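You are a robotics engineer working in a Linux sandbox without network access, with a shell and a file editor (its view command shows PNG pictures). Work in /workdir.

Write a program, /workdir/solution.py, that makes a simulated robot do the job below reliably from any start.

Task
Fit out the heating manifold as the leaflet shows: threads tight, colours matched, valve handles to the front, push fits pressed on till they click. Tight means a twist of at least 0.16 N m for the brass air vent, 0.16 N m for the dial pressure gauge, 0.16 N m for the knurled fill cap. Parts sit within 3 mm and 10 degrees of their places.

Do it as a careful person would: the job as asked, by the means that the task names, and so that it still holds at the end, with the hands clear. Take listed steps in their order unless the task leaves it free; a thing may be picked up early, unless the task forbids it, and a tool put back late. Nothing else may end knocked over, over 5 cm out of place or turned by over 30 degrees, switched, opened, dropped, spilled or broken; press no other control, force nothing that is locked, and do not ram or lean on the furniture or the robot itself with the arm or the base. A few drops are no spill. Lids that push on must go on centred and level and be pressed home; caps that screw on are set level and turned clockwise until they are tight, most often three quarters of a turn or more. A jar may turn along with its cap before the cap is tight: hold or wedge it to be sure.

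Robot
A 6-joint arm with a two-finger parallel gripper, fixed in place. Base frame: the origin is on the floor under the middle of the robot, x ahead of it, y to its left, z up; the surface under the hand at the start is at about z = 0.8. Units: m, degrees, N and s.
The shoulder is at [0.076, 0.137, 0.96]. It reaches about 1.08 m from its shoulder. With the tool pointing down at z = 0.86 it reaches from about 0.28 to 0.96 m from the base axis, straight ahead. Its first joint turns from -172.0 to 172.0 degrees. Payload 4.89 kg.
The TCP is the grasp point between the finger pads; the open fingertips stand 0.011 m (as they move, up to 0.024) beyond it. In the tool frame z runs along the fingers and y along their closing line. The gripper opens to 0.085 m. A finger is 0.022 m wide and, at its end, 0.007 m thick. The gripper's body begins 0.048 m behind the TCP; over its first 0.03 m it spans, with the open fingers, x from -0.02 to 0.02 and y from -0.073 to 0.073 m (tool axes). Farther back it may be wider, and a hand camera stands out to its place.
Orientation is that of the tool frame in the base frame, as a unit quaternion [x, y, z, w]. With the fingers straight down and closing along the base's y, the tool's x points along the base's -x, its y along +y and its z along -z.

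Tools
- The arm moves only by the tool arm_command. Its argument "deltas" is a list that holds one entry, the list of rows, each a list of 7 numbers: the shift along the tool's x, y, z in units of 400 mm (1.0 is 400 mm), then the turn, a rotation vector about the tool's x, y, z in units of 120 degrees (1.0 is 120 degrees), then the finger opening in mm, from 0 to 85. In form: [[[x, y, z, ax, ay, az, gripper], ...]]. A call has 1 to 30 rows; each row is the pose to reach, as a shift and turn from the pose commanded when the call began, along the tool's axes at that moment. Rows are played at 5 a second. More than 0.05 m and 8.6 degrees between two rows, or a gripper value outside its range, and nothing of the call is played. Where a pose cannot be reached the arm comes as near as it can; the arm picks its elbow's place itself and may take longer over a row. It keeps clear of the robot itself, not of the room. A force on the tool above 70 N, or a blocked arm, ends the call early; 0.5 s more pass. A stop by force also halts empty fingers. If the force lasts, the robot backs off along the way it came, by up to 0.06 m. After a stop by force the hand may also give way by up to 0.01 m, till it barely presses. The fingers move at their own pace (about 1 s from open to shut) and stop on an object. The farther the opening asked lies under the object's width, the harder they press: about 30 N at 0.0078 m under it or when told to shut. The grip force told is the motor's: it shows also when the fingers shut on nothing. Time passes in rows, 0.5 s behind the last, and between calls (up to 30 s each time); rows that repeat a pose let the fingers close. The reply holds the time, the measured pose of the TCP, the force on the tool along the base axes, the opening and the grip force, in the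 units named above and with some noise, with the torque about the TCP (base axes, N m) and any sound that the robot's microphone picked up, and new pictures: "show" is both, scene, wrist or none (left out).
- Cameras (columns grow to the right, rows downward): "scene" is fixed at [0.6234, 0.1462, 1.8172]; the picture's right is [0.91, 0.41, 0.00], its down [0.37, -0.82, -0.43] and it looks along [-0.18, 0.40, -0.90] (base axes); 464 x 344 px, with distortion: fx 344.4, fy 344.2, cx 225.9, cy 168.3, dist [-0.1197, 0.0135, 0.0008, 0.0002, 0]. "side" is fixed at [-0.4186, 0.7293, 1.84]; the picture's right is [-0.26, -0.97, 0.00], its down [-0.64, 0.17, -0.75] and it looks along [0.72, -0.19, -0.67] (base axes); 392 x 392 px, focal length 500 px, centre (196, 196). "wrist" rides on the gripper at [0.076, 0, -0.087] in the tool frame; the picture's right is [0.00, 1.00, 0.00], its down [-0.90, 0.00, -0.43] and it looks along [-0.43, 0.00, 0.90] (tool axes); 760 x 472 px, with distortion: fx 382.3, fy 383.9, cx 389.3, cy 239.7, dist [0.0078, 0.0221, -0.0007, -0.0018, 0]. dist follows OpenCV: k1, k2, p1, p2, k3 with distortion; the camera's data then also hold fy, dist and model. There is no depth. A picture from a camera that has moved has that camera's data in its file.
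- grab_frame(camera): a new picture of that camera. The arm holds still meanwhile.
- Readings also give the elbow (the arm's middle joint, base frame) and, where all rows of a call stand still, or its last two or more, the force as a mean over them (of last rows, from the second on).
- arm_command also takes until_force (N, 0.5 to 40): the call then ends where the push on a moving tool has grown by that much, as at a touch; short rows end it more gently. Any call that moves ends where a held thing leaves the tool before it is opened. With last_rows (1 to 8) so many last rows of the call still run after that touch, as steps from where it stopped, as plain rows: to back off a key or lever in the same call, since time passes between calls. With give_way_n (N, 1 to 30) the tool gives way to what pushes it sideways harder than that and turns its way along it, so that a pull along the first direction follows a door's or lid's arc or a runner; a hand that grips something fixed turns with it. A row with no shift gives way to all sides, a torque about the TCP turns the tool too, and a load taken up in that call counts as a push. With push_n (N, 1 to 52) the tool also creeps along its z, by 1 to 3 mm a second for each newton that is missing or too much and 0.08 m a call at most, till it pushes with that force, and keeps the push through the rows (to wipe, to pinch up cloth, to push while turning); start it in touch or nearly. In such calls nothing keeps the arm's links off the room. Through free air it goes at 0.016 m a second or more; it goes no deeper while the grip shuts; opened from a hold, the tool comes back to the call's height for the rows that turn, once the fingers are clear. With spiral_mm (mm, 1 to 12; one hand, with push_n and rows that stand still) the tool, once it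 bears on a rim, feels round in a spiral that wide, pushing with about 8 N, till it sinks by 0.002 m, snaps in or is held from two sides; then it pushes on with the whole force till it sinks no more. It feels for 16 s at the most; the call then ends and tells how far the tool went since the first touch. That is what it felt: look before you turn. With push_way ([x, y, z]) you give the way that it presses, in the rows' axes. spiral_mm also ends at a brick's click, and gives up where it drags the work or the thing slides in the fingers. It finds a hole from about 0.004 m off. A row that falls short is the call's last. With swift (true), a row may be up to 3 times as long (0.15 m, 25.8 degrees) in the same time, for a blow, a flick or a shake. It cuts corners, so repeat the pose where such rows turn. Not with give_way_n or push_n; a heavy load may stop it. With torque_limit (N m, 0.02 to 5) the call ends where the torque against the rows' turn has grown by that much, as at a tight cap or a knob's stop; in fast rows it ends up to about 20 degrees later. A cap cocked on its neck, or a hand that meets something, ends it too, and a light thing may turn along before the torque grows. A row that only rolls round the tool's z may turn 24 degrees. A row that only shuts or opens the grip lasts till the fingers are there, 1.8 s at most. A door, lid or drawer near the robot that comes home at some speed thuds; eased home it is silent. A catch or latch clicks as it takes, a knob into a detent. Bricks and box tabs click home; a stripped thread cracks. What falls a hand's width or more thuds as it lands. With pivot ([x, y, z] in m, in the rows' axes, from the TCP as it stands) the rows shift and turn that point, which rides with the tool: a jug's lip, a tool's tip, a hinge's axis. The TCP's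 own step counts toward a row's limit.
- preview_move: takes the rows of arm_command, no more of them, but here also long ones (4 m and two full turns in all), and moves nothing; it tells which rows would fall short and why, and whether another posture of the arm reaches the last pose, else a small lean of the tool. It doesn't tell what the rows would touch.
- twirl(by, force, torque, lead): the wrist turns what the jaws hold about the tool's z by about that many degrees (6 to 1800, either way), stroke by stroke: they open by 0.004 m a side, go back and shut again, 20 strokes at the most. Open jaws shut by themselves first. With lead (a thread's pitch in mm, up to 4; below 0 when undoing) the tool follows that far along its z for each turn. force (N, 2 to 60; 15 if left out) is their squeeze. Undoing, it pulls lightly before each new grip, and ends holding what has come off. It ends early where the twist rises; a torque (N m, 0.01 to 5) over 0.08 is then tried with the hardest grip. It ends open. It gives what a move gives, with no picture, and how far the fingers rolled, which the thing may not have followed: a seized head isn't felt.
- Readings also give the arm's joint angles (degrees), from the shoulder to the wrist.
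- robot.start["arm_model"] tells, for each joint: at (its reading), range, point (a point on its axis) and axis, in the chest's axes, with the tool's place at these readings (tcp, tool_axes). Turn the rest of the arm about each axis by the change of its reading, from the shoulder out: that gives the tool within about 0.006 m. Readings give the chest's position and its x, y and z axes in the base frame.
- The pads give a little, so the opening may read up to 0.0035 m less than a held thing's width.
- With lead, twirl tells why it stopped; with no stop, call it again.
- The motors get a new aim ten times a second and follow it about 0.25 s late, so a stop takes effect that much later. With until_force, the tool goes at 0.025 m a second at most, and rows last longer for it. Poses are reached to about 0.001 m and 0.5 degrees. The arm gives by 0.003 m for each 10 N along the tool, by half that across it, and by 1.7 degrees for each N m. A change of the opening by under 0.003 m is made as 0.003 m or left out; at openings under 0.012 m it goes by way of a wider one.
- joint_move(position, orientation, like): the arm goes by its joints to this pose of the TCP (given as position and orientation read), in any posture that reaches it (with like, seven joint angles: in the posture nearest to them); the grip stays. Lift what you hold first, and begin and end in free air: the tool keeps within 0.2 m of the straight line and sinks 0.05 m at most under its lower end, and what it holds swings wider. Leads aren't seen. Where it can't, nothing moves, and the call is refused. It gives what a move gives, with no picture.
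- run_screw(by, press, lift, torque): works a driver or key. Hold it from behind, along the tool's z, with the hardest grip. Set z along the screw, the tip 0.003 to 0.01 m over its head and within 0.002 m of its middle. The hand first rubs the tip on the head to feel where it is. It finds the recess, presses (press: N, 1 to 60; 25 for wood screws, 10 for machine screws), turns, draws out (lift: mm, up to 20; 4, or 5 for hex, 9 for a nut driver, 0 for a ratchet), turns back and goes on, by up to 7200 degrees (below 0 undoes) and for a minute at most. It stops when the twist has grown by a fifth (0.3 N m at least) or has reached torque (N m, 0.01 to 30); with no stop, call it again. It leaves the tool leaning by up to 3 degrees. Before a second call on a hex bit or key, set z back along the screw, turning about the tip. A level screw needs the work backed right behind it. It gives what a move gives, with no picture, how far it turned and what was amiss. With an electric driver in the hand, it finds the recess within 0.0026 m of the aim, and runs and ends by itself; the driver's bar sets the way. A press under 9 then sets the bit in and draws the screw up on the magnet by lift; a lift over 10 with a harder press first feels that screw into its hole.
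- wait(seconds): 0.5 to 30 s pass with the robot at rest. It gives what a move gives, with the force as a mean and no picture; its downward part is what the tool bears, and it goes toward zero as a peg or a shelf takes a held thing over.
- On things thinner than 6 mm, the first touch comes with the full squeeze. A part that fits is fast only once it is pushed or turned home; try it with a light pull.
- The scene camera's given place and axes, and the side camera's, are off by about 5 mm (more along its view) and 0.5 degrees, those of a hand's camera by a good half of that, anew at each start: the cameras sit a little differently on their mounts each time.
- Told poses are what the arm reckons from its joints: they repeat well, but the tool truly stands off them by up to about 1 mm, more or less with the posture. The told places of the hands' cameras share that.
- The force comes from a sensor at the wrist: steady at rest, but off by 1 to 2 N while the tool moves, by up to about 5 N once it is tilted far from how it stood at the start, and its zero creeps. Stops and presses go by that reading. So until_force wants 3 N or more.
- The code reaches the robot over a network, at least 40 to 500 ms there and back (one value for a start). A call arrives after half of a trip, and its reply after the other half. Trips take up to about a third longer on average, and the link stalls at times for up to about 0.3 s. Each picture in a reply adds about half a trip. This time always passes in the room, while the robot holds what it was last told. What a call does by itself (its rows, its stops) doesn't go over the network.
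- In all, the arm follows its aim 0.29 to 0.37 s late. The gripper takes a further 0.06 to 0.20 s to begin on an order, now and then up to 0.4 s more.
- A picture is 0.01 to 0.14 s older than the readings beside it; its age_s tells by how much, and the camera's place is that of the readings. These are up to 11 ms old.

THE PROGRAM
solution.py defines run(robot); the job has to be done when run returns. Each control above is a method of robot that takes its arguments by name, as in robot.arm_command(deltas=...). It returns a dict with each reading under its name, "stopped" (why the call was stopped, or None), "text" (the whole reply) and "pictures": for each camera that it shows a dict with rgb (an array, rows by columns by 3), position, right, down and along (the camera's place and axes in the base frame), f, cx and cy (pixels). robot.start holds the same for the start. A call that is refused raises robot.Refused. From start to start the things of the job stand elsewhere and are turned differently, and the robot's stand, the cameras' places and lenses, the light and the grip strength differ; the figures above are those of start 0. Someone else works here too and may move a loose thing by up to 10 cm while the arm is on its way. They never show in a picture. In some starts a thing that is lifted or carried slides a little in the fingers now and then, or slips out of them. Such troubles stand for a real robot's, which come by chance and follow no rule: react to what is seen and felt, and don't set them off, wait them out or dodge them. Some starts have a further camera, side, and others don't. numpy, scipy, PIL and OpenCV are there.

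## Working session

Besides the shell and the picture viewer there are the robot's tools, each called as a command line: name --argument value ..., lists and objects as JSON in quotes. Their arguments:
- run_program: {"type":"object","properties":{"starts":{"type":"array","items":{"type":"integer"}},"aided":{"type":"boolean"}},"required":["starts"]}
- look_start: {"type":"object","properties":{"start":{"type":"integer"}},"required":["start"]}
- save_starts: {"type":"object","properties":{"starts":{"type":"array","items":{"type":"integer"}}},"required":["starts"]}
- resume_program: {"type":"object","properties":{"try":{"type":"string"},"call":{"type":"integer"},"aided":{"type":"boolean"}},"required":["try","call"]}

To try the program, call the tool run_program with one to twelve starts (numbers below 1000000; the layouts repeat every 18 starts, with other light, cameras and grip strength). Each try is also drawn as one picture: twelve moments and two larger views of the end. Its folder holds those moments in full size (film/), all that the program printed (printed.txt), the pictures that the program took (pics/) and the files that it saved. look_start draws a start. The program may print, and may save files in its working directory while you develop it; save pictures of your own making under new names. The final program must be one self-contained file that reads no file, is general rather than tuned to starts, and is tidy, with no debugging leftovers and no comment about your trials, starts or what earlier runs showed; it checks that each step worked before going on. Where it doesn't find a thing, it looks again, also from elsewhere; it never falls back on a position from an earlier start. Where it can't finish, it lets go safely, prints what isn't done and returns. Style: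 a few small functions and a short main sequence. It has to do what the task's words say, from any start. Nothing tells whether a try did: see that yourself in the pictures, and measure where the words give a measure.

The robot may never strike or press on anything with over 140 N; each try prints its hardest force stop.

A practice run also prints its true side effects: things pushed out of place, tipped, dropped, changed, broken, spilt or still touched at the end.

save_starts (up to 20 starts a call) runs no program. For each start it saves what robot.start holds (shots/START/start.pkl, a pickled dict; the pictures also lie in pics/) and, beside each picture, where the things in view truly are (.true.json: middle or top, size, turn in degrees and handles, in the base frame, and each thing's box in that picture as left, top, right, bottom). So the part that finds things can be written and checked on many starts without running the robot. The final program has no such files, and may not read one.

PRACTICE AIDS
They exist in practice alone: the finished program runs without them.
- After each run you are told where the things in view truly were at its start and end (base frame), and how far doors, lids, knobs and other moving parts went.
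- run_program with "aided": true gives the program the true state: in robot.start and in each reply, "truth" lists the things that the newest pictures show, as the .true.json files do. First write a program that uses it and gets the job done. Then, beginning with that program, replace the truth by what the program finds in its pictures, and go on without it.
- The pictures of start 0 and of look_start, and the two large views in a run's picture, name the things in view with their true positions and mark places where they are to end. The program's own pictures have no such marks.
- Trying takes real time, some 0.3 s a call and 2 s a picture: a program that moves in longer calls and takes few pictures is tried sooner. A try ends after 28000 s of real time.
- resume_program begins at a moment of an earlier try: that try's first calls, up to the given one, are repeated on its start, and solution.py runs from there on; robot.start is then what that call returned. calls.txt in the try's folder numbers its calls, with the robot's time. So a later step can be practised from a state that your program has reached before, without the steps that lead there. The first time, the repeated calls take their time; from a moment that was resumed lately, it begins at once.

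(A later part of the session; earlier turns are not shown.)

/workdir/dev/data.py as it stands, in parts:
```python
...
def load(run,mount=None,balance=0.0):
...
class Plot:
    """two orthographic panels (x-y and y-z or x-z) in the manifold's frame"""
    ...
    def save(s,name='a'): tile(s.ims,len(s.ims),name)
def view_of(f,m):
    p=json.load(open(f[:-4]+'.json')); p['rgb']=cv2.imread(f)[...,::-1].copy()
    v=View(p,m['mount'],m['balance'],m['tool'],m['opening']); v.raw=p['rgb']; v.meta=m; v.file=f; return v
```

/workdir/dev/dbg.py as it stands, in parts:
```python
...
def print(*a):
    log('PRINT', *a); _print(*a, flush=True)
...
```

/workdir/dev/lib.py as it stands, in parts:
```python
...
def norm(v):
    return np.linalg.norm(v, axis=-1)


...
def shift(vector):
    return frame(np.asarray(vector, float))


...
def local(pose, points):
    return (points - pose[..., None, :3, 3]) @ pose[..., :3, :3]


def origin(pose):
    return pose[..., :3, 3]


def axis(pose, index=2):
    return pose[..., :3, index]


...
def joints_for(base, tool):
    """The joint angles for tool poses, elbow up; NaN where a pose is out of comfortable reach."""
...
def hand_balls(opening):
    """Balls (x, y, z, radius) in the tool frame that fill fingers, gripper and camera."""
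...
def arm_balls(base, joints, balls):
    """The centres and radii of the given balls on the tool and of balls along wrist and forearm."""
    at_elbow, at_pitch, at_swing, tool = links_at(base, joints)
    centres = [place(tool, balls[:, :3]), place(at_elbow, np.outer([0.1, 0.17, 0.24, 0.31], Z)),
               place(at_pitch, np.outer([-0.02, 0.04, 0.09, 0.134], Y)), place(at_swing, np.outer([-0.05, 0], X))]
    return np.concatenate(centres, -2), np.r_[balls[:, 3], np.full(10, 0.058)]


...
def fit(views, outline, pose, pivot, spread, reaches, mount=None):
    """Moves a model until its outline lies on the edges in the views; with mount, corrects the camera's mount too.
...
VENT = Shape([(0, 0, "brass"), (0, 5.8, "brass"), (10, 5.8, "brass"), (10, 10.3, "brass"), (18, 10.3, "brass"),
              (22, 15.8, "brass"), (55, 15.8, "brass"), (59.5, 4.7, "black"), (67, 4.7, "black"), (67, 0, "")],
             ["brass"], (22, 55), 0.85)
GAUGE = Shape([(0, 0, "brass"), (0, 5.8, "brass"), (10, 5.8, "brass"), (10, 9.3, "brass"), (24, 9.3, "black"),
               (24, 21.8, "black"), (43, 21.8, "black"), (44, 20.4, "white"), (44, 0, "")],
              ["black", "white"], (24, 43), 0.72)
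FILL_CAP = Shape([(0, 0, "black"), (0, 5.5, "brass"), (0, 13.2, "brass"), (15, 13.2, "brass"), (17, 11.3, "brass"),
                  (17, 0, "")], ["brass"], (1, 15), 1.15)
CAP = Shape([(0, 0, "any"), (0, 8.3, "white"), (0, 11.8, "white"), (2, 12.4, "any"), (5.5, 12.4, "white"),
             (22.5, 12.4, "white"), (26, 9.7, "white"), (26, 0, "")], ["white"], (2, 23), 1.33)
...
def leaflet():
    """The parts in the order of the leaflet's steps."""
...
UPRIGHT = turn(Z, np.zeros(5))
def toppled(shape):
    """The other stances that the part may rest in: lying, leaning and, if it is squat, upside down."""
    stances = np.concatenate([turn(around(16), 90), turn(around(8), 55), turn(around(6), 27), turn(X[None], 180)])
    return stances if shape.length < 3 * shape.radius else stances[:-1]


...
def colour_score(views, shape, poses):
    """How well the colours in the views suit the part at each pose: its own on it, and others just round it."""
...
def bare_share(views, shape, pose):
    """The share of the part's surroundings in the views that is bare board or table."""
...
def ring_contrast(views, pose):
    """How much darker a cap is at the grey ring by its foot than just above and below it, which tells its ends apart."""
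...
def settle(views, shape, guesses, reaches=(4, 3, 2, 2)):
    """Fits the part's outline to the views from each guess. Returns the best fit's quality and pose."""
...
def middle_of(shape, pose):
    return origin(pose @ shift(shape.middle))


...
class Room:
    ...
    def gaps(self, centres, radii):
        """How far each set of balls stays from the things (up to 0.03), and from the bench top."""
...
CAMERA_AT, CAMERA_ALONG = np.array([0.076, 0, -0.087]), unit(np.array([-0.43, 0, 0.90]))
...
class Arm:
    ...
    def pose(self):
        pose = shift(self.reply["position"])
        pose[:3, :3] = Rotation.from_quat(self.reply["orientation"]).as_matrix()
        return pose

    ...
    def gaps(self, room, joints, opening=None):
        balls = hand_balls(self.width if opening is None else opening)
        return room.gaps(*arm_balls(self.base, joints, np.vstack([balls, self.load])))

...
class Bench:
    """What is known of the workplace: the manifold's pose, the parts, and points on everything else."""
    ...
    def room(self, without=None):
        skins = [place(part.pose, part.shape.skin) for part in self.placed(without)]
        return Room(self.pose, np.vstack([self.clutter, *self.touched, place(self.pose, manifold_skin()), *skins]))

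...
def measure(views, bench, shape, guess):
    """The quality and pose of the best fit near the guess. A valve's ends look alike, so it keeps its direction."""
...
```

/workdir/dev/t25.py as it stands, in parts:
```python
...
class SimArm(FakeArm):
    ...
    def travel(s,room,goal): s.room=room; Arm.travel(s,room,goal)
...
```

View /workdir/v/a.png

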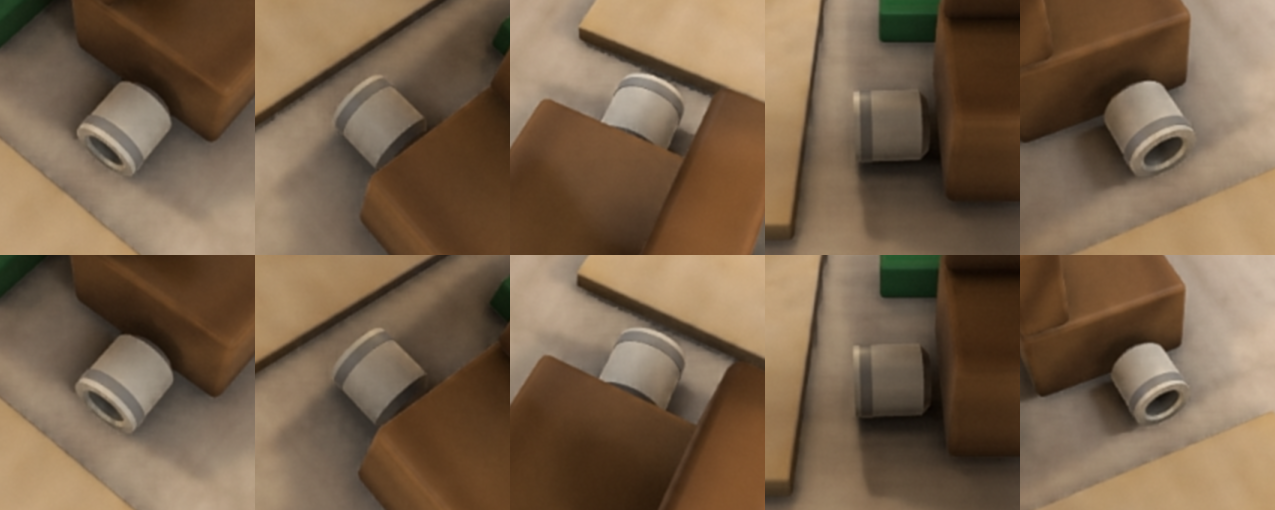

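```bash
cd /workdir/dev; cat > insp.py <<'E'
from data import *
import re
def groups(run):
    """inspection view groups of a run: (part name, start guess or None, views)"""
    d='/workdir/runs/'+run; meta=pickle.load(open(d+'/meta.pkl','rb'))
    F=sorted(glob.glob(d+'/pics/*_wrist.png'),key=lambda f:int(os.path.basename(f).split('_')[0]))[1:]
    out=[]; prev=None
    for f,m in zip(F,meta):
        if m['tag']=='inspect':
            if prev is None or prev['tag']!='inspect' or prev['part']!=m['part']: out.append((m['part'],[]))
            out[-1][1].append((f,m))
        prev=m
    return out
def aim(ms):
    A=np.zeros((3,3)); b=np.zeros(3)
    for f,m in ms:
        o=origin(m['tool']@shift(CAMERA_AT)); d=m['tool'][:3,:3]@CAMERA_ALONG; P=np.eye(3)-np.outer(d,d); A+=P; b+=P@o
    return np.linalg.lstsq(A,b,rcond=None)[0]
SH={p.name:p.shape for p in leaflet()}
def truth_near(ms,shape,c):
    T=[t for f,m in ms for t in (m['truth'] or []) if 'size' in t and abs(t['size'][2]-shape.length)<.0015 and 'centre' in t]
    T=[t for t in T if norm(np.array(t['centre'])-c)<.025]
    return T[-1] if T else None
def parts_of(views,shape,pose):
    sup=[fit([v],shape.outline,pose,pose,np.zeros(6),[2])[2] for v in views]
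    return np.array(sup),colour_score(views,shape,pose),bare_share(views,shape,pose),ring_contrast(views,pose) if shape is CAP else 0
E
cat > t29.py <<'E'
from insp import *
import sys
np.set_printoptions(precision=2)
for run in sys.argv[1:]:
    for name,ms in groups(run):
        if SH[name] is not CAP or len(ms)<2: continue
        c=aim(ms); t=truth_near(ms,CAP,c); V=[view_of(f,m) for f,m in ms]; B=Bench(ms[0][1]['bench'])
        if t is not None and t['tilt']<10 and run!='016_start84': continue
        c=np.array(t['centre']) if t else c
        g=shift(c)@np.concatenate([toppled(CAP),UPRIGHT[:1]])@shift(-CAP.middle)
        q,p=settle(V,CAP,g,(8,6,4,3,2,2)); s,col,bare,ring=parts_of(V,CAP,p)
        print(run,'TRUE ' if t else 'false','%.2f'%q,'sup',s,'col %.2f bare %.2f ring %.2f'%(col,bare,ring),local(B.pose,middle_of(CAP,p)[None])[0]*1e3,axis(p)@B.pose[:3,:3])
E
OMP_NUM_THREADS=1 python3 -u t29.py 016_start84 016_start81 016_start77 016_start86 014_start12 014_start4 014_start9 014_start14
```

```text
016_start84 TRUE  1.67 sup [0.61 0.75] col 1.50 bare 0.71 ring 0.13 [  31.29 -218.84   -1.6 ] [-0.02  0.    1.  ]
016_start84 TRUE  1.66 sup [0.49 0.64] col 1.54 bare 0.74 ring 0.19 [180.58 -82.87   6.54] [-0.09  0.17  0.98]
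016_start84 TRUE  0.95 sup [0.55 0.47 0.33 0.33 0.48] col 0.07 bare 0.33 ring 0.22 [ 361.37 -135.3    -2.91] [ 1.    0.05 -0.01]
016_start84 TRUE  1.00 sup [0.51 0.39 0.37 0.54 0.48] col 0.06 bare 0.34 ring 0.22 [ 361.17 -135.56   -2.83] [ 1.    0.05 -0.02]
016_start84 false 0.97 sup [0.11 0.12 0.01 0.18 0.18] col 1.52 bare 0.76 ring 0.02 [-193.63  153.17   -4.19] [-1.    0.05 -0.03]
016_start84 TRUE  0.94 sup [0.52 0.46 0.34 0.43 0.48] col -0.16 bare 0.40 ring 0.21 [ 361.19 -135.54   -3.22] [ 1.    0.05 -0.01]
016_start84 false 0.52 sup [0.17 0.2 ] col -0.69 bare 0.62 ring 0.16 [202.08 144.24  -5.15] [0.15 0.48 0.86]
016_start84 TRUE  0.93 sup [0.53 0.45 0.36 0.34 0.52] col -0.06 bare 0.38 ring 0.22 [ 361.1  -135.48   -3.12] [ 1.    0.04 -0.02]
016_start84 false 0.56 sup [0.15 0.11] col 0.83 bare 0.19 ring 0.05 [122.38 143.98   0.09] [-1.    0.03 -0.01]
016_start81 TRUE  1.49 sup [0.62 0.48 0.47 0.51 0.56] col 1.09 bare 0.47 ring 0.28 [ 213.52 -193.17   -2.32] [ 0.05 -1.   -0.  ]
016_start77 TRUE  1.81 sup [0.55 0.55 0.48 0.66 0.54] col 1.84 bare 0.56 ring 0.29 [  66.93 -207.18   -3.43] [ 0.01 -1.   -0.03]
016_start77 TRUE  1.81 sup [0.6  0.52 0.52 0.63 0.53] col 1.84 bare 0.59 ring 0.28 [ 230.01 -201.81   -3.39] [-0.04 -1.   -0.01]
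016_start86 TRUE  1.71 sup [0.57 0.52 0.45 0.53 0.57] col 1.52 bare 0.61 ring 0.28 [ 207.42 -193.84   -3.57] [-0.24 -0.97 -0.02]
014_start12 TRUE  1.06 sup [0.52 0.41 0.33 0.42 0.51] col 0.27 bare 0.29 ring 0.25 [ 363.14 -131.45   -3.18] [ 1.    0.05 -0.02]
014_start12 TRUE  1.05 sup [0.54 0.49 0.32 0.52 0.54] col 0.19 bare 0.29 ring 0.24 [ 363.35 -130.36   -3.09] [ 1.    0.05 -0.02]
014_start12 TRUE  1.02 sup [0.64 0.46 0.37 0.45 0.52] col 0.13 bare 0.29 ring 0.24 [ 363.2  -130.27   -2.8 ] [ 1.    0.05 -0.03]
014_start12 TRUE  1.03 sup [0.53 0.44 0.32 0.43 0.52] col 0.22 bare 0.28 ring 0.25 [ 363.54 -130.28   -3.03] [ 1.    0.05 -0.01]
014_start12 false 0.71 sup [0.06 0.08] col 0.30 bare 0.74 ring 0.12 [197.64 144.51  -1.58] [-0.29  0.37  0.88]
014_start12 TRUE  1.07 sup [0.6  0.43 0.37 0.39 0.52] col 0.29 bare 0.29 ring 0.25 [ 363.43 -130.28   -2.89] [ 1.    0.05 -0.02]
014_start4 TRUE  1.72 sup [0.67 0.53 0.6  0.61 0.6 ] col 1.28 bare 0.65 ring 0.28 [ 355.29 -185.02   -2.66] [ 0.88 -0.47 -0.02]
014_start4 false 0.01 sup [0.01 0.03] col -1.73 bare 0.99 ring 0.01 [215.74 -91.29   8.53] [-0.02 -0.01 -1.  ]
014_start9 TRUE  1.53 sup [0.45 0.53 0.42 0.58 0.44] col 1.37 bare 0.48 ring 0.28 [ 215.7  -191.34   -2.94] [ 0.02 -1.   -0.01]
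014_start14 TRUE  1.60 sup [0.48 0.48 0.44 0.6  0.33] col 1.37 bare 0.66 ring 0.27 [ 208.07 -192.19   -2.24] [-0.27 -0.96 -0.05]
```

```bash
cd /workdir/dev; cat > t30.py <<'E'
from insp import *
import sys
np.set_printoptions(precision=2)
# support of true parts, and of wrong shapes fitted to them
def sup(V,shape,p): return fit(V,shape.outline,p,p,np.zeros(6),[2])[2]
for run in sys.argv[1:]:
    for name,ms in groups(run):
        shape=SH[name]
        if len(ms)<2 or 'tail' in name and 'cap' not in name and 'red' not in name: continue
        c=aim(ms); V=[view_of(f,m) for f,m in ms]; B=Bench(ms[0][1]['bench']); t=truth_near(ms,shape,c)
        out=[]
        for s,n in [(shape,'OWN' if t else 'own-false')]+[(s,n) for s,n in((VENT,'vent'),(GAUGE,'gauge'),(FILL_CAP,'fill'),(CAP,'cap')) if s is not shape and (name in('air vent','pressure gauge','fill cap','red valve','cap on the red tail') or not t)]:
            g=shift(c)@shift(-s.middle)
            q,p=measure(V,B,s,g); out.append('%s %.2f/%.2f'%(n,q/s.sure,sup(V,s,p)))
        print(run[4:],name[:14],len(V),' | '.join(out))
E
(OMP_NUM_THREADS=1 python3 -u t30.py 016_start84 016_start86 > o1.txt 2>&1 &); OMP_NUM_THREADS=1 python3 -u t30.py 016_start75 016_start82 > o2.txt 2>&1; sleep 60; cat o1.txt o2.txt
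```

```text
start84 air vent 5 OWN 1.35/0.44 | gauge 0.38/0.06 | fill 0.73/0.21 | cap -0.17/0.08
start84 pressure gauge 2 OWN 1.70/0.77 | vent 0.05/0.08 | fill 0.01/0.14 | cap 0.55/0.14
start84 fill cap 5 OWN 1.26/0.60 | vent 0.50/0.04 | gauge 0.49/0.05 | cap 0.24/0.07
start84 red valve 2 OWN 1.30/0.51 | vent 0.20/0.19 | gauge 0.40/0.02 | fill 0.12/0.32 | cap 0.17/0.16
start84 blue valve 5 OWN 1.48/0.46
start84 blue valve 5 OWN 1.07/0.46
start84 blue valve 5 own-false 1.31/0.50 | vent 0.05/0.05 | gauge 0.31/0.04 | fill 0.13/0.08 | cap 0.18/0.12
start84 yellow valve 2 OWN 1.32/0.49
start84 red tail 2 OWN 1.51/0.60
start84 cap on the red 2 OWN 1.24/0.66 | vent 0.24/0.05 | gauge 0.55/0.08 | fill 0.16/0.09
start84 cap on the blu 2 OWN 1.22/0.57
start84 cap on the yel 5 OWN 0.45/0.16
start84 cap on the yel 5 OWN 0.41/0.14
start84 cap on the yel 5 own-false 0.81/0.19 | vent 0.03/0.05 | gauge 0.38/0.10 | fill 0.04/0.08
start84 cap on the yel 5 OWN 0.37/0.12
start84 cap on the yel 2 own-false 0.34/0.10 | vent 0.40/0.15 | gauge 0.66/0.17 | fill 0.05/0.20
start84 cap on the yel 5 OWN 0.32/0.16
start84 cap on the yel 2 own-false 0.61/0.15 | vent 0.33/0.19 | gauge 0.67/0.13 | fill 0.08/0.08
start86 air vent 5 OWN 1.50/0.42 | gauge 0.47/0.07 | fill 0.61/0.16 | cap 0.04/0.04
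start86 pressure gauge 5 OWN 1.74/0.61 | vent 0.24/0.10 | fill 0.18/0.11 | cap 0.44/0.14
start86 fill cap 5 OWN 1.30/0.66 | vent 0.60/0.10 | gauge 0.47/0.05 | cap 0.10/0.08
start86 red valve 2 OWN 1.39/0.55 | vent 0.22/0.07 | gauge 0.47/0.22 | fill 0.13/0.41 | cap 0.21/0.18
start86 blue valve 2 OWN 1.48/0.54
start86 yellow valve 2 OWN 1.43/0.49
start86 red tail 2 OWN 1.52/0.63
start86 cap on the red 2 OWN 1.37/0.50 | vent 0.20/0.04 | gauge 0.70/0.26 | fill 0.32/0.46
start86 cap on the blu 2 OWN 1.44/0.60
start86 cap on the yel 5 OWN 1.28/0.52
start75 air vent 5 OWN 1.34/0.33 | gauge 0.50/0.09 | fill 0.60/0.18 | cap 0.19/0.01
start75 pressure gauge 5 OWN 1.46/0.45 | vent 0.26/0.08 | fill 0.26/0.09 | cap 0.09/0.07
start75 fill cap 2 OWN 1.26/0.55 | vent 0.70/0.06 | gauge 0.58/0.09 | cap 0.11/0.40
start75 red valve 5 OWN 1.20/0.47 | vent 0.22/0.15 | gauge 0.37/0.11 | fill 0.05/0.09 | cap 0.21/0.15
start75 red valve 5 OWN 1.37/0.45 | vent 0.09/0.07 | gauge 0.44/0.04 | fill 0.03/0.09 | cap 0.33/0.15
start75 red valve 5 OWN 1.09/0.47 | vent 0.09/0.09 | gauge 0.32/0.09 | fill -0.05/0.18 | cap -0.11/0.12
start75 red valve 5 OWN 1.26/0.43 | vent 0.09/0.05 | gauge 0.46/0.03 | fill 0.00/0.06 | cap 0.04/0.10
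start75 red valve 2 OWN 1.33/0.45 | vent 0.18/0.20 | gauge 0.43/0.07 | fill 0.15/0.33 | cap 0.12/0.35
start75 blue valve 2 OWN 1.46/0.54
start75 yellow valve 2 OWN 1.38/0.45
start75 red tail 2 OWN 1.43/0.54
start75 cap on the red 2 OWN 1.50/0.68 | vent 0.21/0.05 | gauge 0.48/0.14 | fill 0.40/0.44
start75 cap on the blu 5 OWN 1.22/0.59
start75 cap on the yel 2 OWN 1.45/0.66
start82 air vent 5 OWN 1.38/0.37 | gauge 0.51/0.12 | fill 0.63/0.17 | cap 0.18/0.01
start82 pressure gauge 5 OWN 1.23/0.40 | vent 0.29/0.06 | fill 0.44/0.09 | cap -0.02/0.08
start82 pressure gauge 5 OWN 1.54/0.46 | vent 0.37/0.10 | fill 0.41/0.09 | cap 0.08/0.04
start82 fill cap 2 OWN 1.28/0.57 | vent 0.60/0.16 | gauge 0.65/0.09 | cap 0.15/0.07
start82 red valve 2 OWN 1.36/0.52 | vent 0.21/0.21 | gauge 0.41/0.12 | fill 0.15/0.16 | cap 0.15/0.11
start82 red valve 5 OWN 1.15/0.40 | vent 0.16/0.10 | gauge 0.27/0.11 | fill -0.05/0.10 | cap -0.01/0.11
start82 red valve 5 OWN 1.17/0.38 | vent 0.15/0.10 | gauge 0.24/0.09 | fill 0.03/0.11 | cap 0.02/0.12
start82 red valve 5 OWN 1.21/0.43 | vent 0.05/0.04 | gauge 0.40/0.11 | fill -0.04/0.16 | cap -0.01/0.15
start82 red valve 5 OWN 1.07/0.45 | vent 0.17/0.12 | gauge 0.28/0.10 | fill -0.01/0.14 | cap -0.05/0.13
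start82 red valve 5 own-false 1.35/0.49 | vent 0.10/0.04 | gauge 0.46/0.04 | fill 0.01/0.04 | cap 0.22/0.12
start82 red valve 2 OWN 1.25/0.46 | vent 0.22/0.19 | gauge 0.48/0.05 | fill 0.14/0.32 | cap 0.45/0.33
start82 blue valve 2 OWN 1.37/0.49
start82 yellow valve 2 OWN 1.37/0.44
start82 red tail 2 OWN 1.45/0.47
start82 cap on the red 5 OWN 1.27/0.65 | vent 0.09/0.02 | gauge 0.35/0.06 | fill 0.42/0.45
start82 cap on the blu 2 OWN 1.22/0.59
start82 cap on the yel 2 OWN 1.23/0.51
```

```bash
cd /workdir; grep -n "red valve" runs/016_start82/log.txt | head -3; awk '/inspect red valve/{f=1} /inspect blue valve/{f=0} f' runs/016_start82/log.txt | grep -v settle | cut -c1-190
```

```text
6: 110.1       search red valve [(1.1, [-262, 1]), (0.42, [241, 75]), (0.37, [-290, 173])]
16: 110.1       red valve mid [-262.4    1.3   22.6] axis [0.01, -0.01, 1.0] | off truth [-0.2  0.6 -0.2] tilt 1/0 yaw -45.0
139: 726.6 #190 inspect red valve cpu 109
 726.6 #190 inspect red valve cpu 109
 735.6       mid [-261.9    0.3   24.1] axis [0.0, -0.0, 1.0] | off truth [ 0.5 -1.2  1.6] tilt 0/0 yaw -45.0
 735.6 #194 plan red valve cpu 110
 735.6       lean 0 tip at [ 0.   0.  21.5] to_port True tool axis at goal [0.0, 0.0, -1.0]
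 735.6 #194 pick red valve cpu 111
 746.5     #198 {'until_force': 4} tcp [-261.7    0.    40.2] roll -12 force=[0.2, 0.5, -0.2] gripper=0.0356
 750.0       width 26.0 grip 31
 750.0 #200 set_in red valve cpu 112
 752.4     #201 {} foot [-110.7    5.9  175. ] roll -22 stopped=row 8: the held thing left the tool heard=thud force=[0.5, 0.8, -0.4] gripper=0.0164
 752.4 PRINT red valve: the arm was stopped on its way
 752.4 #201 free_hand red valve cpu 112
 754.2 #202 let_go red valve cpu 112
 757.1 #204 survey  cpu 112
 834.7       search red valve [(0.69, [-256, -16]), (0.5, [-290, 173]), (0.44, [441, 53])]
 834.7       search blue valve [(1.27, [-262, 71])]
 834.7       search yellow valve [(1.03, [-262, -68])]
 834.7       search red tail [(1.33, [254, 56])]
 834.7       search blue tail [(1.29, [254, -52])]
 834.7       search yellow tail [(1.21, [254, 1])]
 834.7       search cap on the red tail [(1.77, [281, -152]), (1.66, [103, -199]), (1.6, [185, -97])]
 834.7       red valve mid [-256.2  -16.9    9.7] axis [0.24, 0.96, -0.18] | off truth [-8.3 -3.2  3.2] tilt 100/90 yaw 121.0
 834.7       blue valve mid [-263.    71.3   23.9] axis [0.0, -0.01, 1.0] | off truth [-0.6  0.4  1.2] tilt 1/0 yaw -45.0
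 834.7       yellow valve mid [-262.4  -68.    22.1] axis [0.01, -0.01, 1.0] | off truth [-0.2  1.1 -0.5] tilt 1/0 yaw -45.0
 834.7       red tail mid [254.4  56.2  39.1] axis [-0.03, 0.04, 1.0] | off truth [-0.9 -0.5  1.5] tilt 3/0 yaw -45.0
 834.7       blue tail mid [254.5 -52.5  39. ] axis [0.01, 0.01, 1.0] | off truth [-0.1  0.4  1.4] tilt 1/0 yaw -45.0
 834.7       yellow tail mid [254.8   1.8  38.9] axis [0.02, 0.01, 1.0] | off truth [-0.4  0.2  1.4] tilt 1/0 yaw -45.0
 834.7       cap on the red tail mid [ 281.3 -152.6    7.4] axis [-0.01, -0.02, 1.0] | off truth [-0.2 -0.7  1.8] tilt 1/0 yaw -83.0
 834.7       cap on the blue tail mid [ 103.2 -199.4   -2.7] axis [-0.03, -0.03, 1.0] | off truth [-0.9 -0.1  0.8] tilt 2/0 yaw -51.0
 834.7       cap on the yellow tail mid [185.3 -98.    9.1] axis [0.0, -0.05, 1.0] | off truth [-0.8 -0.5  3.5] tilt 3/0 yaw -148.0
 834.7 #265 inspect red valve cpu 151
 893.3       mid [-245.4  -14.4    6.4] axis [0.25, 0.97, -0.01] | off truth [ 0.1 -1.   0.8] tilt 91/90 yaw 121.0
 893.3 #276 plan red valve cpu 156
 893.3       lean 90 tip at [-4.4  1.2 34. ] to_port False tool axis at goal [0.04, -0.1, -0.99]
 893.3 #276 pick red valve cpu 162
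 913.5     #280 {'until_force': 4} tcp [-246.9   -9.5   34.3] roll 34 stopped=row 15: F force=[0.0, 0.6, 0.4] gripper=0.0356
 914.9 PRINT red valve: the fingers met something on their way in
 914.9 #281 free_hand red valve cpu 163
 916.6 #282 inspect red valve cpu 163
 941.7       mid [-245.4  -14.4    6.4] axis [0.24, 0.97, -0.01] | off truth [ 0.1 -0.9  0.8] tilt 91/90 yaw 121.0
 941.7 #293 plan red valve cpu 167
 941.7       lean 90 tip at [-4.4  1.2 10. ] to_port False tool axis at goal [0.1, -0.04, -0.99]
 941.7 #293 pick red valve cpu 172
 960.6     #297 {'until_force': 4} tcp [-252.1  -33.    25.8] roll 35 force=[0.0, 0.5, -0.2] gripper=0.0352
 965.3       width 24.8 grip 35
 965.3 #299 lay_down red valve cpu 172
 969.3 #300 check_hold red valve cpu 172
 970.3       change [-0.1 -0.3  0.   0.2 -0.2 -0. ] width 24.8
 970.3       before mid [  50.6 -135.1   38.3] axis [0.24, 0.97, -0.01] | off truth [-0.3 -0.9  3.6] tilt 91/86 yaw 120.0
 970.3       after  mid [  50.1 -134.9   38.1] axis [0.23, 0.97, -0.02] | off truth [-0.7 -0.7  3.5] tilt 91/86 yaw 120.0
 974.7     #302 {'until_force': 4} foot [  42.1 -163.8   10.4] roll 14 stopped=row 17: F force=[-0.6, -0.2, 0.4] gripper=0.0248
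 974.7 #302 let_go red valve cpu 172
 977.8 #304 inspect red valve cpu 172
1002.9       mid [  51.  -135.     6.3] axis [0.24, 0.97, -0.0] | off truth [ 0.2 -0.9  0.6] tilt 90/90 yaw 121.0
1002.9 #315 plan red valve cpu 176
1002.9       lean 75 tip at [-4.4  0.  32.8] to_port True tool axis at goal [-0.0, 0.97, -0.26]
1002.9 #315 pick red valve cpu 177
1016.8     #319 {'until_force': 4} tcp [  56.2 -126.8   24.6] roll 4 force=[0.5, 0.7, 0.8] gripper=0.0352
1020.9       width 26.0 grip 33
1020.9 #321 set_in red valve cpu 177
1025.4 #322 check_hold red valve cpu 177
1026.3       change [ 0.5  0.4  0.1 -0.1 -0.9 -0. ] width 26.0
1026.3       before mid [-87.4  -0.2 136. ] axis [0.0, 0.0, 1.0] | off truth [-0.4 -0.4 -0.6] tilt 0/180 yaw 137.0
1026.3       after  mid [-86.9  -0.2 136. ] axis [0.0, 0.02, 1.0] | off truth [ 0.  -0.5 -0.4] tilt 1/180 yaw 137.0
1031.5     #325 {'until_force': 5} foot [-87.1   0.2  56.2] roll 2 force=[1.5, 0.5, 1.7] gripper=0.026
1031.5 #325 let_go red valve cpu 178
1034.4 #327 press_home red valve cpu 178
1044.6     #330 {'until_force': 28} tcp [-87.2   0.3 140.5] roll 7 stopped=row 19: F force=[0.1, 0.9, 2.5] gripper=0.0
1050.2     #332 {'until_force': 38} tcp [-87.2   0.5 140.7] roll 7 stopped=row 17: F force=[0.7, 1.7, 2.8] gripper=0.0
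1051.6 PRINT red valve: it did not click
1051.6 #333 free_hand red valve cpu 178
1053.3 #334 inspect red valve cpu 178
1079.1       mid [-87.2   1.   87.7] axis [-0.0, 0.0, -1.0] | off truth [ 0.2 -0.6  1.1] tilt 180/180 yaw 138.0
1079.1 #345 plan red valve cpu 182
1079.1       lean 105 tip at [-8.2  0.  16.2] to_port False tool axis at goal [0.26, 0.0, -0.97]
1079.1 #345 pick red valve cpu 191
1103.1     #349 {'until_force': 4} tcp [-86.2 -13.7 107.3] roll 1 force=[1.6, 0.4, 2.1] gripper=0.0356
1106.7       width 26.0 grip 31
1106.7 #351 lay_down red valve cpu 191
1112.2 #352 check_hold red valve cpu 191
1113.1       change [0.5 0.4 0.8 0.2 0.9 0. ] width 26.0
1113.1       before mid [  50.4 -134.3   36.2] axis [1.0, 0.0, -0.0] | off truth [0.1 0.  0.6] tilt 90/90 yaw -135.0
1113.1       after  mid [  51.1 -134.6   37.1] axis [1.0, 0.0, 0.02] | off truth [ 0.7 -0.3  1.6] tilt 89/90 yaw -135.0
1117.6     #354 {'until_force': 4} foot [  20.6 -135.2    6.6] roll -86 stopped=row 18: F force=[-0.1, 0.4, -0.1] gripper=0.026
1117.6 #354 let_go red valve cpu 192
1120.2 #356 inspect red valve cpu 192
1148.3       mid [  50.6 -166.3    6.3] axis [1.0, 0.01, 0.01] | off truth [ 0.3 -1.3  1. ] tilt 90/90 yaw 45.0
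1148.3 #367 plan red valve cpu 196
1148.3       lean 60 tip at [ 2.   3.4 43.7] to_port False tool axis at goal [0.43, 0.75, -0.5]
1148.3 #367 pick red valve cpu 203
1167.4     #371 {'until_force': 4} tcp [  76.4 -169.7   22.5] roll 67 force=[1.7, 0.6, 1.8] gripper=0.0352
1171.4       width 24.8 grip 29
1171.4 #373 lay_down red valve cpu 203
1175.9 #374 check_hold red valve cpu 203
1176.8       change [-0.2 -1.1 -0.4 -1.2  0.7 -0. ] width 24.8
1176.8       before mid [  50.1 -134.9   53.4] axis [-0.0, 0.0, 1.0] | off truth [-0.6 -1.4  0.9] tilt 0/1 yaw 50.0
1176.8       after  mid [  50.3 -135.5   53. ] axis [0.01, 0.02, 1.0] | off truth [-0.4 -1.9  0.4] tilt 1/1 yaw 50.0
1181.3     #376 {'until_force': 4} foot [  50.5 -134.9   -7. ] roll 22 stopped=row 18: F force=[0.4, 0.0, 1.2] gripper=0.0248
1181.3 #376 let_go red valve cpu 204
1184.4 #378 inspect red valve cpu 204
1195.6       mid [  51.5 -134.1   24. ] axis [0.0, -0.0, 1.0] | off truth [ 0.1 -0.8  1.5] tilt 0/0 yaw 50.0
1195.6 #383 plan red valve cpu 205
1195.6       lean 0 tip at [ 0.   0.  21.5] to_port True tool axis at goal [0.0, 0.0, -1.0]
1195.6 #383 pick red valve cpu 207
1206.4     #387 {'until_force': 4} tcp [  51.6 -133.9   40. ] roll -68 force=[0.2, 0.4, 0.0] gripper=0.0356
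1209.8       width 26.0 grip 31
1209.8 #389 set_in red valve cpu 207
1213.5 #390 check_hold red valve cpu 207
1214.4       change [0.  0.6 0.3 0.5 0.6 0. ] width 26.0
1214.4       before mid [-86.7   0.4 135.8] axis [-0.0, 0.0, 1.0] | off truth [0.2 0.1 1.2] tilt 0/0 yaw -45.0
1214.4       after  mid [-86.4   0.1 136.1] axis [-0.01, -0.01, 1.0] | off truth [ 0.6 -0.2  1.5] tilt 1/0 yaw -45.0
1218.0     #393 {'until_force': 5} foot [-87.1   0.5  75.8] roll 37 stopped=row 7: F force=[0.1, 0.4, -1.5] gripper=0.026
1219.9     #394 {'push_n': 8} foot [-86.7   0.8  70.9] roll 37 force=[1.6, 1.3, 5.4] gripper=0.026
1222.8     #395 {'push_n': 8, 'spiral_mm': 4} foot [-86.6   1.   64.4] roll 37 stopped=row 2: it sank and bears again, or is held from two sides force=[0.0, 0.4, 1.0] gripper=0.026 the too=[
1222.8 #395 let_go red valve cpu 207
1225.9 #397 press_home red valve cpu 207
1233.2     #400 {'until_force': 28} tcp [-87.8   0.6 140.4] roll 37 stopped=row 19: F heard=snap force=[0.4, -0.5, 2.4] gripper=0.0
1234.6 #401 verify red valve cpu 207
1244.7       VERIFY red valve 1.24 [-0.6 -0.1  0.1 -0.1  0.1  1. ]  off truth [-0.1 -0.7  1. ] tilt 0/0 yaw -45.0
```

```bash
cd /workdir/dev; cat > t31.py <<'E'
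from data import *
np.set_printoptions(precision=0)
meta=pickle.load(open('/workdir/runs/016_start81/meta.pkl','rb'))
for m in meta:
    for t in m['truth'] or []:
        if 'chuck' in t['name'] and m['time']<520: print(m['time'],m['tag'],m['call'],{k:v for k,v in t.items() if k not in('name','box')})
E
python3 t31.py | cut -c1-250 | awk 'NR==1||NR>9'; sed -n 74,97p ../runs/016_start81/calls.txt | cut -c1-150
```

```text
8.9 find_manifold 2 {'centre': [0.161, 0.882, 1.007], 'moves': 'turns', 'axis': [0.71, 0.71, 0.0], 'pivot': [0.191, 0.912, 1.007], 'now': -0.0, 'shut_open': [0.0, 360.0]}
82.8 survey 49 {'centre': [0.161, 0.882, 1.007], 'moves': 'turns', 'axis': [0.71, 0.71, 0.0], 'pivot': [0.191, 0.912, 1.007], 'now': -0.0, 'shut_open': [0.0, 360.0]}
85.6 survey 51 {'centre': [0.161, 0.882, 1.007], 'moves': 'turns', 'axis': [0.71, 0.71, 0.0], 'pivot': [0.191, 0.912, 1.007], 'now': -0.0, 'shut_open': [0.0, 360.0]}
88.3 survey 53 {'centre': [0.161, 0.882, 1.007], 'moves': 'turns', 'axis': [0.71, 0.71, 0.0], 'pivot': [0.191, 0.912, 1.007], 'now': -0.0, 'shut_open': [0.0, 360.0]}
91.1 survey 55 {'centre': [0.161, 0.882, 1.007], 'moves': 'turns', 'axis': [0.71, 0.71, 0.0], 'pivot': [0.191, 0.912, 1.007], 'now': -0.0, 'shut_open': [0.0, 360.0]}
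94.0 survey 57 {'centre': [0.161, 0.882, 1.007], 'moves': 'turns', 'axis': [0.71, 0.71, 0.0], 'pivot': [0.191, 0.912, 1.007], 'now': -0.0, 'shut_open': [0.0, 360.0]}
96.4 survey 59 {'centre': [0.161, 0.882, 1.007], 'moves': 'turns', 'axis': [0.71, 0.71, 0.0], 'pivot': [0.191, 0.912, 1.007], 'now': -0.0, 'shut_open': [0.0, 360.0]}
98.8 survey 61 {'centre': [0.161, 0.882, 1.007], 'moves': 'turns', 'axis': [0.71, 0.71, 0.0], 'pivot': [0.191, 0.912, 1.007], 'now': -0.0, 'shut_open': [0.0, 360.0]}
101.5 survey 63 {'centre': [0.161, 0.882, 1.007], 'moves': 'turns', 'axis': [0.71, 0.71, 0.0], 'pivot': [0.191, 0.912, 1.007], 'now': -0.0, 'shut_open': [0.0, 360.0]}
104.2 survey 65 {'centre': [0.161, 0.882, 1.007], 'moves': 'turns', 'axis': [0.71, 0.71, 0.0], 'pivot': [0.191, 0.912, 1.007], 'now': -0.0, 'shut_open': [0.0, 360.0]}
157.9 inspect 78 {'centre': [0.161, 0.882, 1.007], 'moves': 'turns', 'axis': [0.71, 0.71, 0.0], 'pivot': [0.191, 0.912, 1.007], 'now': -0.0, 'shut_open': [0.0, 360.0]}
164.6 inspect 80 {'centre': [0.161, 0.882, 1.007], 'moves': 'turns', 'axis': [0.71, 0.71, 0.0], 'pivot': [0.191, 0.912, 1.007], 'now': -0.0, 'shut_open': [0.0, 360.0]}
169.5 inspect 82 {'centre': [0.161, 0.882, 1.007], 'moves': 'turns', 'axis': [0.71, 0.71, 0.0], 'pivot': [0.191, 0.912, 1.007], 'now': -0.0, 'shut_open': [0.0, 360.0]}
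176.5 inspect 84 {'centre': [0.161, 0.882, 1.007], 'moves': 'turns', 'axis': [0.71, 0.71, 0.0], 'pivot': [0.191, 0.912, 1.007], 'now': -0.0, 'shut_open': [0.0, 360.0]}
183.2 inspect 86 {'centre': [0.161, 0.882, 1.007], 'moves': 'turns', 'axis': [0.71, 0.71, 0.0], 'pivot': [0.191, 0.912, 1.007], 'now': -0.0, 'shut_open': [0.0, 360.0]}
221.4 pick 90 {'centre': [0.148, 0.894, 1.007], 'moves': 'turns', 'axis': [0.77, 0.64, 0.0], 'pivot': [0.182, 0.921, 1.007], 'now': 18.8, 'shut_open': [0.0, 360.0]}
384.7 verify 108 {'centre': [0.148, 0.894, 1.007], 'moves': 'turns', 'axis': [0.77, 0.64, 0.0], 'pivot': [0.182, 0.921, 1.007], 'now': 18.8, 'shut_open': [0.0, 360.0]}
388.4 verify 110 {'centre': [0.148, 0.894, 1.007], 'moves': 'turns', 'axis': [0.77, 0.64, 0.0], 'pivot': [0.182, 0.921, 1.007], 'now': 18.8, 'shut_open': [0.0, 360.0]}
391.9 inspect 112 {'centre': [0.148, 0.894, 1.007], 'moves': 'turns', 'axis': [0.77, 0.64, 0.0], 'pivot': [0.182, 0.921, 1.007], 'now': 18.8, 'shut_open': [0.0, 360.0]}
396.8 inspect 114 {'centre': [0.148, 0.894, 1.007], 'moves': 'turns', 'axis': [0.77, 0.64, 0.0], 'pivot': [0.182, 0.921, 1.007], 'now': 18.8, 'shut_open': [0.0, 360.0]}
407.1 pick 117 {'centre': [0.148, 0.894, 1.007], 'moves': 'turns', 'axis': [0.77, 0.64, 0.0], 'pivot': [0.182, 0.921, 1.007], 'now': 18.8, 'shut_open': [0.0, 360.0]}
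74 116.7 s arm_command
75 117.8 s arm_command
76 154.3 s arm_command
77 156.8 s arm_command
78 157.9 s arm_command
79 163.5 s arm_command
80 164.6 s arm_command
81 168.5 s arm_command
82 169.5 s arm_command
83 175.3 s arm_command
84 176.5 s arm_command
85 182.1 s arm_command
86 183.2 s arm_command
87 198.3 s arm_command
88 210.6 s arm_command
89 220.3 s arm_command
90 221.4 s arm_command
91 225.7 s arm_command
92 227.7 s arm_command
93 230.3 s arm_command
94 245.3 s arm_command
95 254.2 s arm_command
96 255.3 s arm_command
97 256.9 s arm_command
```

```bash
cd /workdir; awk '/inspect air vent/{f=1} /screw_tight air/{f=0} f' runs/016_start79/log.txt | grep -v settle | cut -c1-190;  awk '/set_in red tail/{f=1} /inspect blue tail/{f=0} f' runs/016_start79/log.txt | grep -v settle | cut -c1-190
```

```text
 139.0 #75 inspect air vent cpu 84
 201.1       mid [-167.   -76.2   10.1] axis [-0.94, -0.34, -0.02] | off truth [0.  0.  2.4] tilt 91/90 yaw 65.0
 201.1 #86 plan air vent cpu 87
 201.1       lean 75 tip at [ 5.7  0.  31.5] to_port True tool axis at goal [-0.84, -0.48, -0.26]
 201.1 #86 pick air vent cpu 88
 214.8     #90 {'until_force': 4} tcp [-170.6  -85.3   31.2] roll 77 stopped=row 15: F force=[0.5, -0.1, 1.2] gripper=0.0405
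 216.4 PRINT air vent: the fingers met something on their way in
 216.4 #91 free_hand air vent cpu 89
 218.5 #92 inspect air vent cpu 89
 247.3       mid [-166.8  -76.1    9.3] axis [-0.95, -0.32, -0.02] | off truth [0.3 0.1 1.5] tilt 91/90 yaw 65.0
 247.3 #103 plan air vent cpu 91
 247.3       lean 60 tip at [ 4.4 -2.5 50.1] to_port True tool axis at goal [0.22, 0.84, -0.5]
 247.3 #103 pick air vent cpu 108
 282.6     #108 {'until_force': 4} tcp [-196.2  -85.4   29.3] roll -92 stopped=row 16: F force=[0.6, 0.7, 3.0] gripper=0.0409
 284.3 PRINT air vent: the fingers met something on their way in
 284.3 #109 free_hand air vent cpu 109
 286.4 #110 inspect air vent cpu 109
 319.1       mid [-166.9  -76.2   10. ] axis [-0.94, -0.34, 0.0] | off truth [ 0.2 -0.   2.2] tilt 90/90 yaw 65.0
 319.1 #121 plan air vent cpu 111
 319.1       lean 60 tip at [ 4.4  2.5 50.1] to_port True tool axis at goal [0.22, 0.84, -0.5]
 319.1 #121 pick air vent cpu 146
 366.3     #126 {'until_force': 4} tcp [-194.8  -82.9   25.6] roll -93 force=[0.7, 1.0, 2.1] gripper=0.0405
 371.2       width 31.2 grip 35
 371.2 #128 set_in air vent cpu 146
 377.9 #129 check_hold air vent cpu 147
 379.2       change [ 0.  -0.1  1.1  0.1  0.2 -0. ] width 31.2
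 379.2       before mid [-145.    -0.6  127. ] axis [-0.0, -0.0, 1.0] | off truth [-0.3 -1.3  0.2] tilt 0/0 yaw -122.0
 379.2       after  mid [-144.9   -0.6  128.1] axis [0.0, -0.0, 1.0] | off truth [-0.2 -1.3  1.3] tilt 0/0 yaw -122.0
 384.2     #132 {'until_force': 5} foot [-145.5   -0.1   58.3] roll 12 stopped=row 9: F force=[2.0, 1.2, 2.3] gripper=0.0312
 384.2 #132 let_go air vent cpu 147
1073.0 #286 set_in red tail cpu 175
1076.0 #287 check_hold red tail cpu 175
1077.3       change [-0.7  1.6 -1.5  1.2  0.4  0. ] width 14.8
1077.3       before mid [-86.6   1.2 194.3] axis [0.01, -0.0, 1.0] | off truth [-0.8 -0.1  2.3] tilt 0/0 yaw -39.0
1077.3       after  mid [-86.5   2.  192.8] axis [0.0, -0.02, 1.0] | off truth [-0.8  0.7  0.8] tilt 1/0 yaw -39.0
1081.7     #290 {'until_force': 5} foot [-87.3   1.1 114.6] roll -5 stopped=row 7: F force=[0.2, 1.7, 0.8] gripper=0.0148
1084.0     #291 {'push_n': 8} foot [-87.1   1.3 114.3] roll -6 force=[-0.9, 3.3, 8.7] gripper=0.0148
1102.7     #292 {'push_n': 8, 'spiral_mm': 4} foot [-86.5   0.9  96.9] roll -4 force=[0.7, 3.9, 8.0] gripper=0.0144 the too=[-0.0002, -0.0007, -0.0008]
1102.7 #292 let_go red tail cpu 175
1106.7 #294 press_home red tail cpu 175
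1114.6     #297 {'until_force': 28} tcp [-87.8   0.4 210.4] roll -5 stopped=row 16: F heard=snap force=[-0.5, 1.4, 3.7] gripper=0.0
1116.3 #298 verify red valve cpu 175
1128.2       VERIFY red valve 1.18 [ 0.2  0.5  0.8  0.2  0.3 -5.5]  off truth [ 0.5 -1.   2.2] tilt 0/0 yaw -51.0
1128.2 #303 set_straight red valve cpu 176
1138.0     #306 {'until_force': 4} tcp [-91.6  -6.4 116.9] roll 33 force=[0.7, 0.3, 2.3] gripper=0.0352
1145.9 PRINT red tail: it sat askew
1145.9 #310 free_hand red tail cpu 177
1148.0 #311 verify red valve cpu 177
1161.5       VERIFY red valve 1.14 [ 0.6  0.7  0.8 -0.1 -0.3 -0.4]  off truth [ 0.5 -0.6  2.2] tilt 0/0 yaw -46.0
1161.5 #316 verify red tail cpu 177
1172.0       VERIFY red tail 1.33 [ 0.6  1.3 -0.1  1.1 -0.1 -0. ]  off truth [ 1.2 -0.5  1.2] tilt 1/0 yaw -25.0
```

```bash
cd /workdir/dev; cat > t32.py <<'E'
from t25 import *
np.set_printoptions(precision=0)
d='/workdir/runs/016_start81'; meta=pickle.load(open(d+'/meta.pkl','rb'))
bp,cl,ps=pickle.load(open(glob.glob(d+'/survey*.pkl')[0],'rb')); B=Bench(bp); B.clutter=cl
for p,(n,q) in zip(B.parts,ps): p.pose=q
SimArm.opening=.085; arm=SimArm(9); arm.base=arm.base+0; m={x['call']:x for x in meta}
arm._pose=m[86]['tool']; arm.opening=.0405; arm.log=[]; room=B.room()
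P=[]; f=arm.follow
def follow(poses,**o): P.append(poses); return f(poses,**o)
arm.follow=follow
print('start',local(bp,origin(arm._pose)[None])*1e3,axis(arm._pose)@bp[:3,:3]*10)
arm.travel(room,m[90]['tool']); print(arm.log)
J=joints_for(arm.base,P[0]); C,R=arm_balls(arm.base,J,hand_balls(.0405))
L=local(bp,cl); tall=cl[(L[:,2]>.1)&(L[:,0]<-.3)&(L[:,0]>-.48)]; T=cKDTree(tall)
for k in range(0,len(J),2):
    D,I=T.query(C[k]); g=D-1.12*R; i=g.argmin(); th,fl=arm.gaps(room,J[k])
    print(k,local(bp,origin(P[0][k])[None])[0]*1e3,J[k],'all %.0f tall %.0f ball %d/%d at'%(th*1e3,g[i]*1e3,i,len(R)),local(bp,tall[I[i]][None])[0]*1e3)
Pl=Plot([-0.38,0.05,0.15],0.2,640,((0,1),(1,2))); Pl.add(L[(L[:,0]<-.25)&(L[:,2]>.03)],panels=[0]); Pl.add(L[abs(L[:,0]+.4)<.07],panels=[1])
Pl.add(local(bp,C[-1]),(200,0,200),R); Pl.save()
E
OMP_NUM_THREADS=1 python3 t32.py
```

```text
start [[-420.  -65.   82.]] [-3.  4. -9.]
['50/-12!']
0 [-405.  -79.  101.] [ 79.  36.  90. 157.  89. 150.] all 30 tall 37 ball 28/79 at [-405.  -31.  191.]
2 [-350. -135.  102.] [ 77.  28. 104. 163.  88. 149.] all 30 tall 97 ball 68/79 at [-405.  -31.  191.]
4 [-323. -163.   97.] [ 76.  24. 111. 164.  87. 140.] all 30 tall 132 ball 68/79 at [-405.  -31.  191.]
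6 [-324. -159.   93.] [ 75.  25. 109. 161.  85. 125.] all 30 tall 129 ball 28/79 at [-405.  -31.  191.]
8 [-324. -154.   89.] [ 75.  25. 107. 158.  84. 111.] all 30 tall 118 ball 28/79 at [-405.  -31.  191.]
10 [-324. -150.   86.] [ 74.  26. 106. 155.  82.  96.] all 30 tall 110 ball 28/79 at [-405.  -31.  191.]
12 [-324. -147.   83.] [ 73.  26. 104. 152.  80.  81.] all 30 tall 106 ball 24/79 at [-405.  -31.  191.]
14 [-324. -143.   81.] [ 72.  27. 103. 148.  79.  66.] all 30 tall 102 ball 24/79 at [-405.  -31.  191.]
16 [-323. -140.   79.] [ 72.  28. 101. 145.  77.  51.] all 30 tall 102 ball 24/79 at [-405.  -31.  191.]
18 [-322. -136.   78.] [ 71.  28.  99. 142.  76.  36.] all 30 tall 105 ball 24/79 at [-405.  -31.  191.]
20 [-321. -133.   77.] [ 70.  29.  98. 139.  74.  20.] all 30 tall 111 ball 24/79 at [-405.  -31.  191.]
22 [-320. -130.   77.] [ 69.  29.  96. 135.  72.   5.] all 30 tall 112 ball 62/79 at [-405.  -31.  191.]
24 [-319. -127.   77.] [ 69.  30.  94. 132.  71. -10.] all 30 tall 109 ball 62/79 at [-401.  -28.  196.]
26 [-318. -124.   78.] [ 68.  31.  93. 129.  69. -25.] all 30 tall 107 ball 62/79 at [-401.  -28.  196.]
28 [-316. -122.   80.] [ 67.  31.  91. 126.  67. -41.] all 30 tall 105 ball 62/79 at [-401.  -28.  196.]
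30 [-314. -119.   82.] [ 66.  32.  90. 122.  66. -56.] all 30 tall 103 ball 62/79 at [-401.  -28.  196.]
32 [-313. -116.   85.] [ 65.  33.  88. 119.  64. -72.] all 30 tall 103 ball 62/79 at [-401.  -28.  196.]
34 [-311. -113.   88.] [ 65.  33.  86. 116.  62. -88.] all 30 tall 97 ball 56/79 at [-401.  -28.  196.]
36 [-309. -110.   92.] [  64.   34.   85.  112.   61. -103.] all 30 tall 89 ball 55/79 at [-401.  -28.  196.]
38 [-307. -107.   96.] [  63.   34.   83.  109.   59. -119.] all 30 tall 82 ball 55/79 at [-401.  -28.  196.]
40 [-318.  -85.  102.] [  63.   38.   77.  104.   58. -130.] all 30 tall 62 ball 55/79 at [-401.  -28.  196.]
42 [-358.  -33.  103.] [  65.   47.   61.   99.   57. -128.] all 10 tall 10 ball 56/79 at [-385.   22.  191.]
44 [-375.  -15.  102.] [  65.   50.   54.   96.   57. -127.] all -9 tall -9 ball 55/79 at [-392.   29.  171.]
46 [-391.    1.   98.] [  66.   54.   47.   94.   57. -127.] all -10 tall -10 ball 60/79 at [-392.   62.  172.]
48 [-394.    4.   76.] [  66.   56.   47.   96.   57. -126.] all -5 tall -5 ball 56/79 at [-393.   54.  161.]
```

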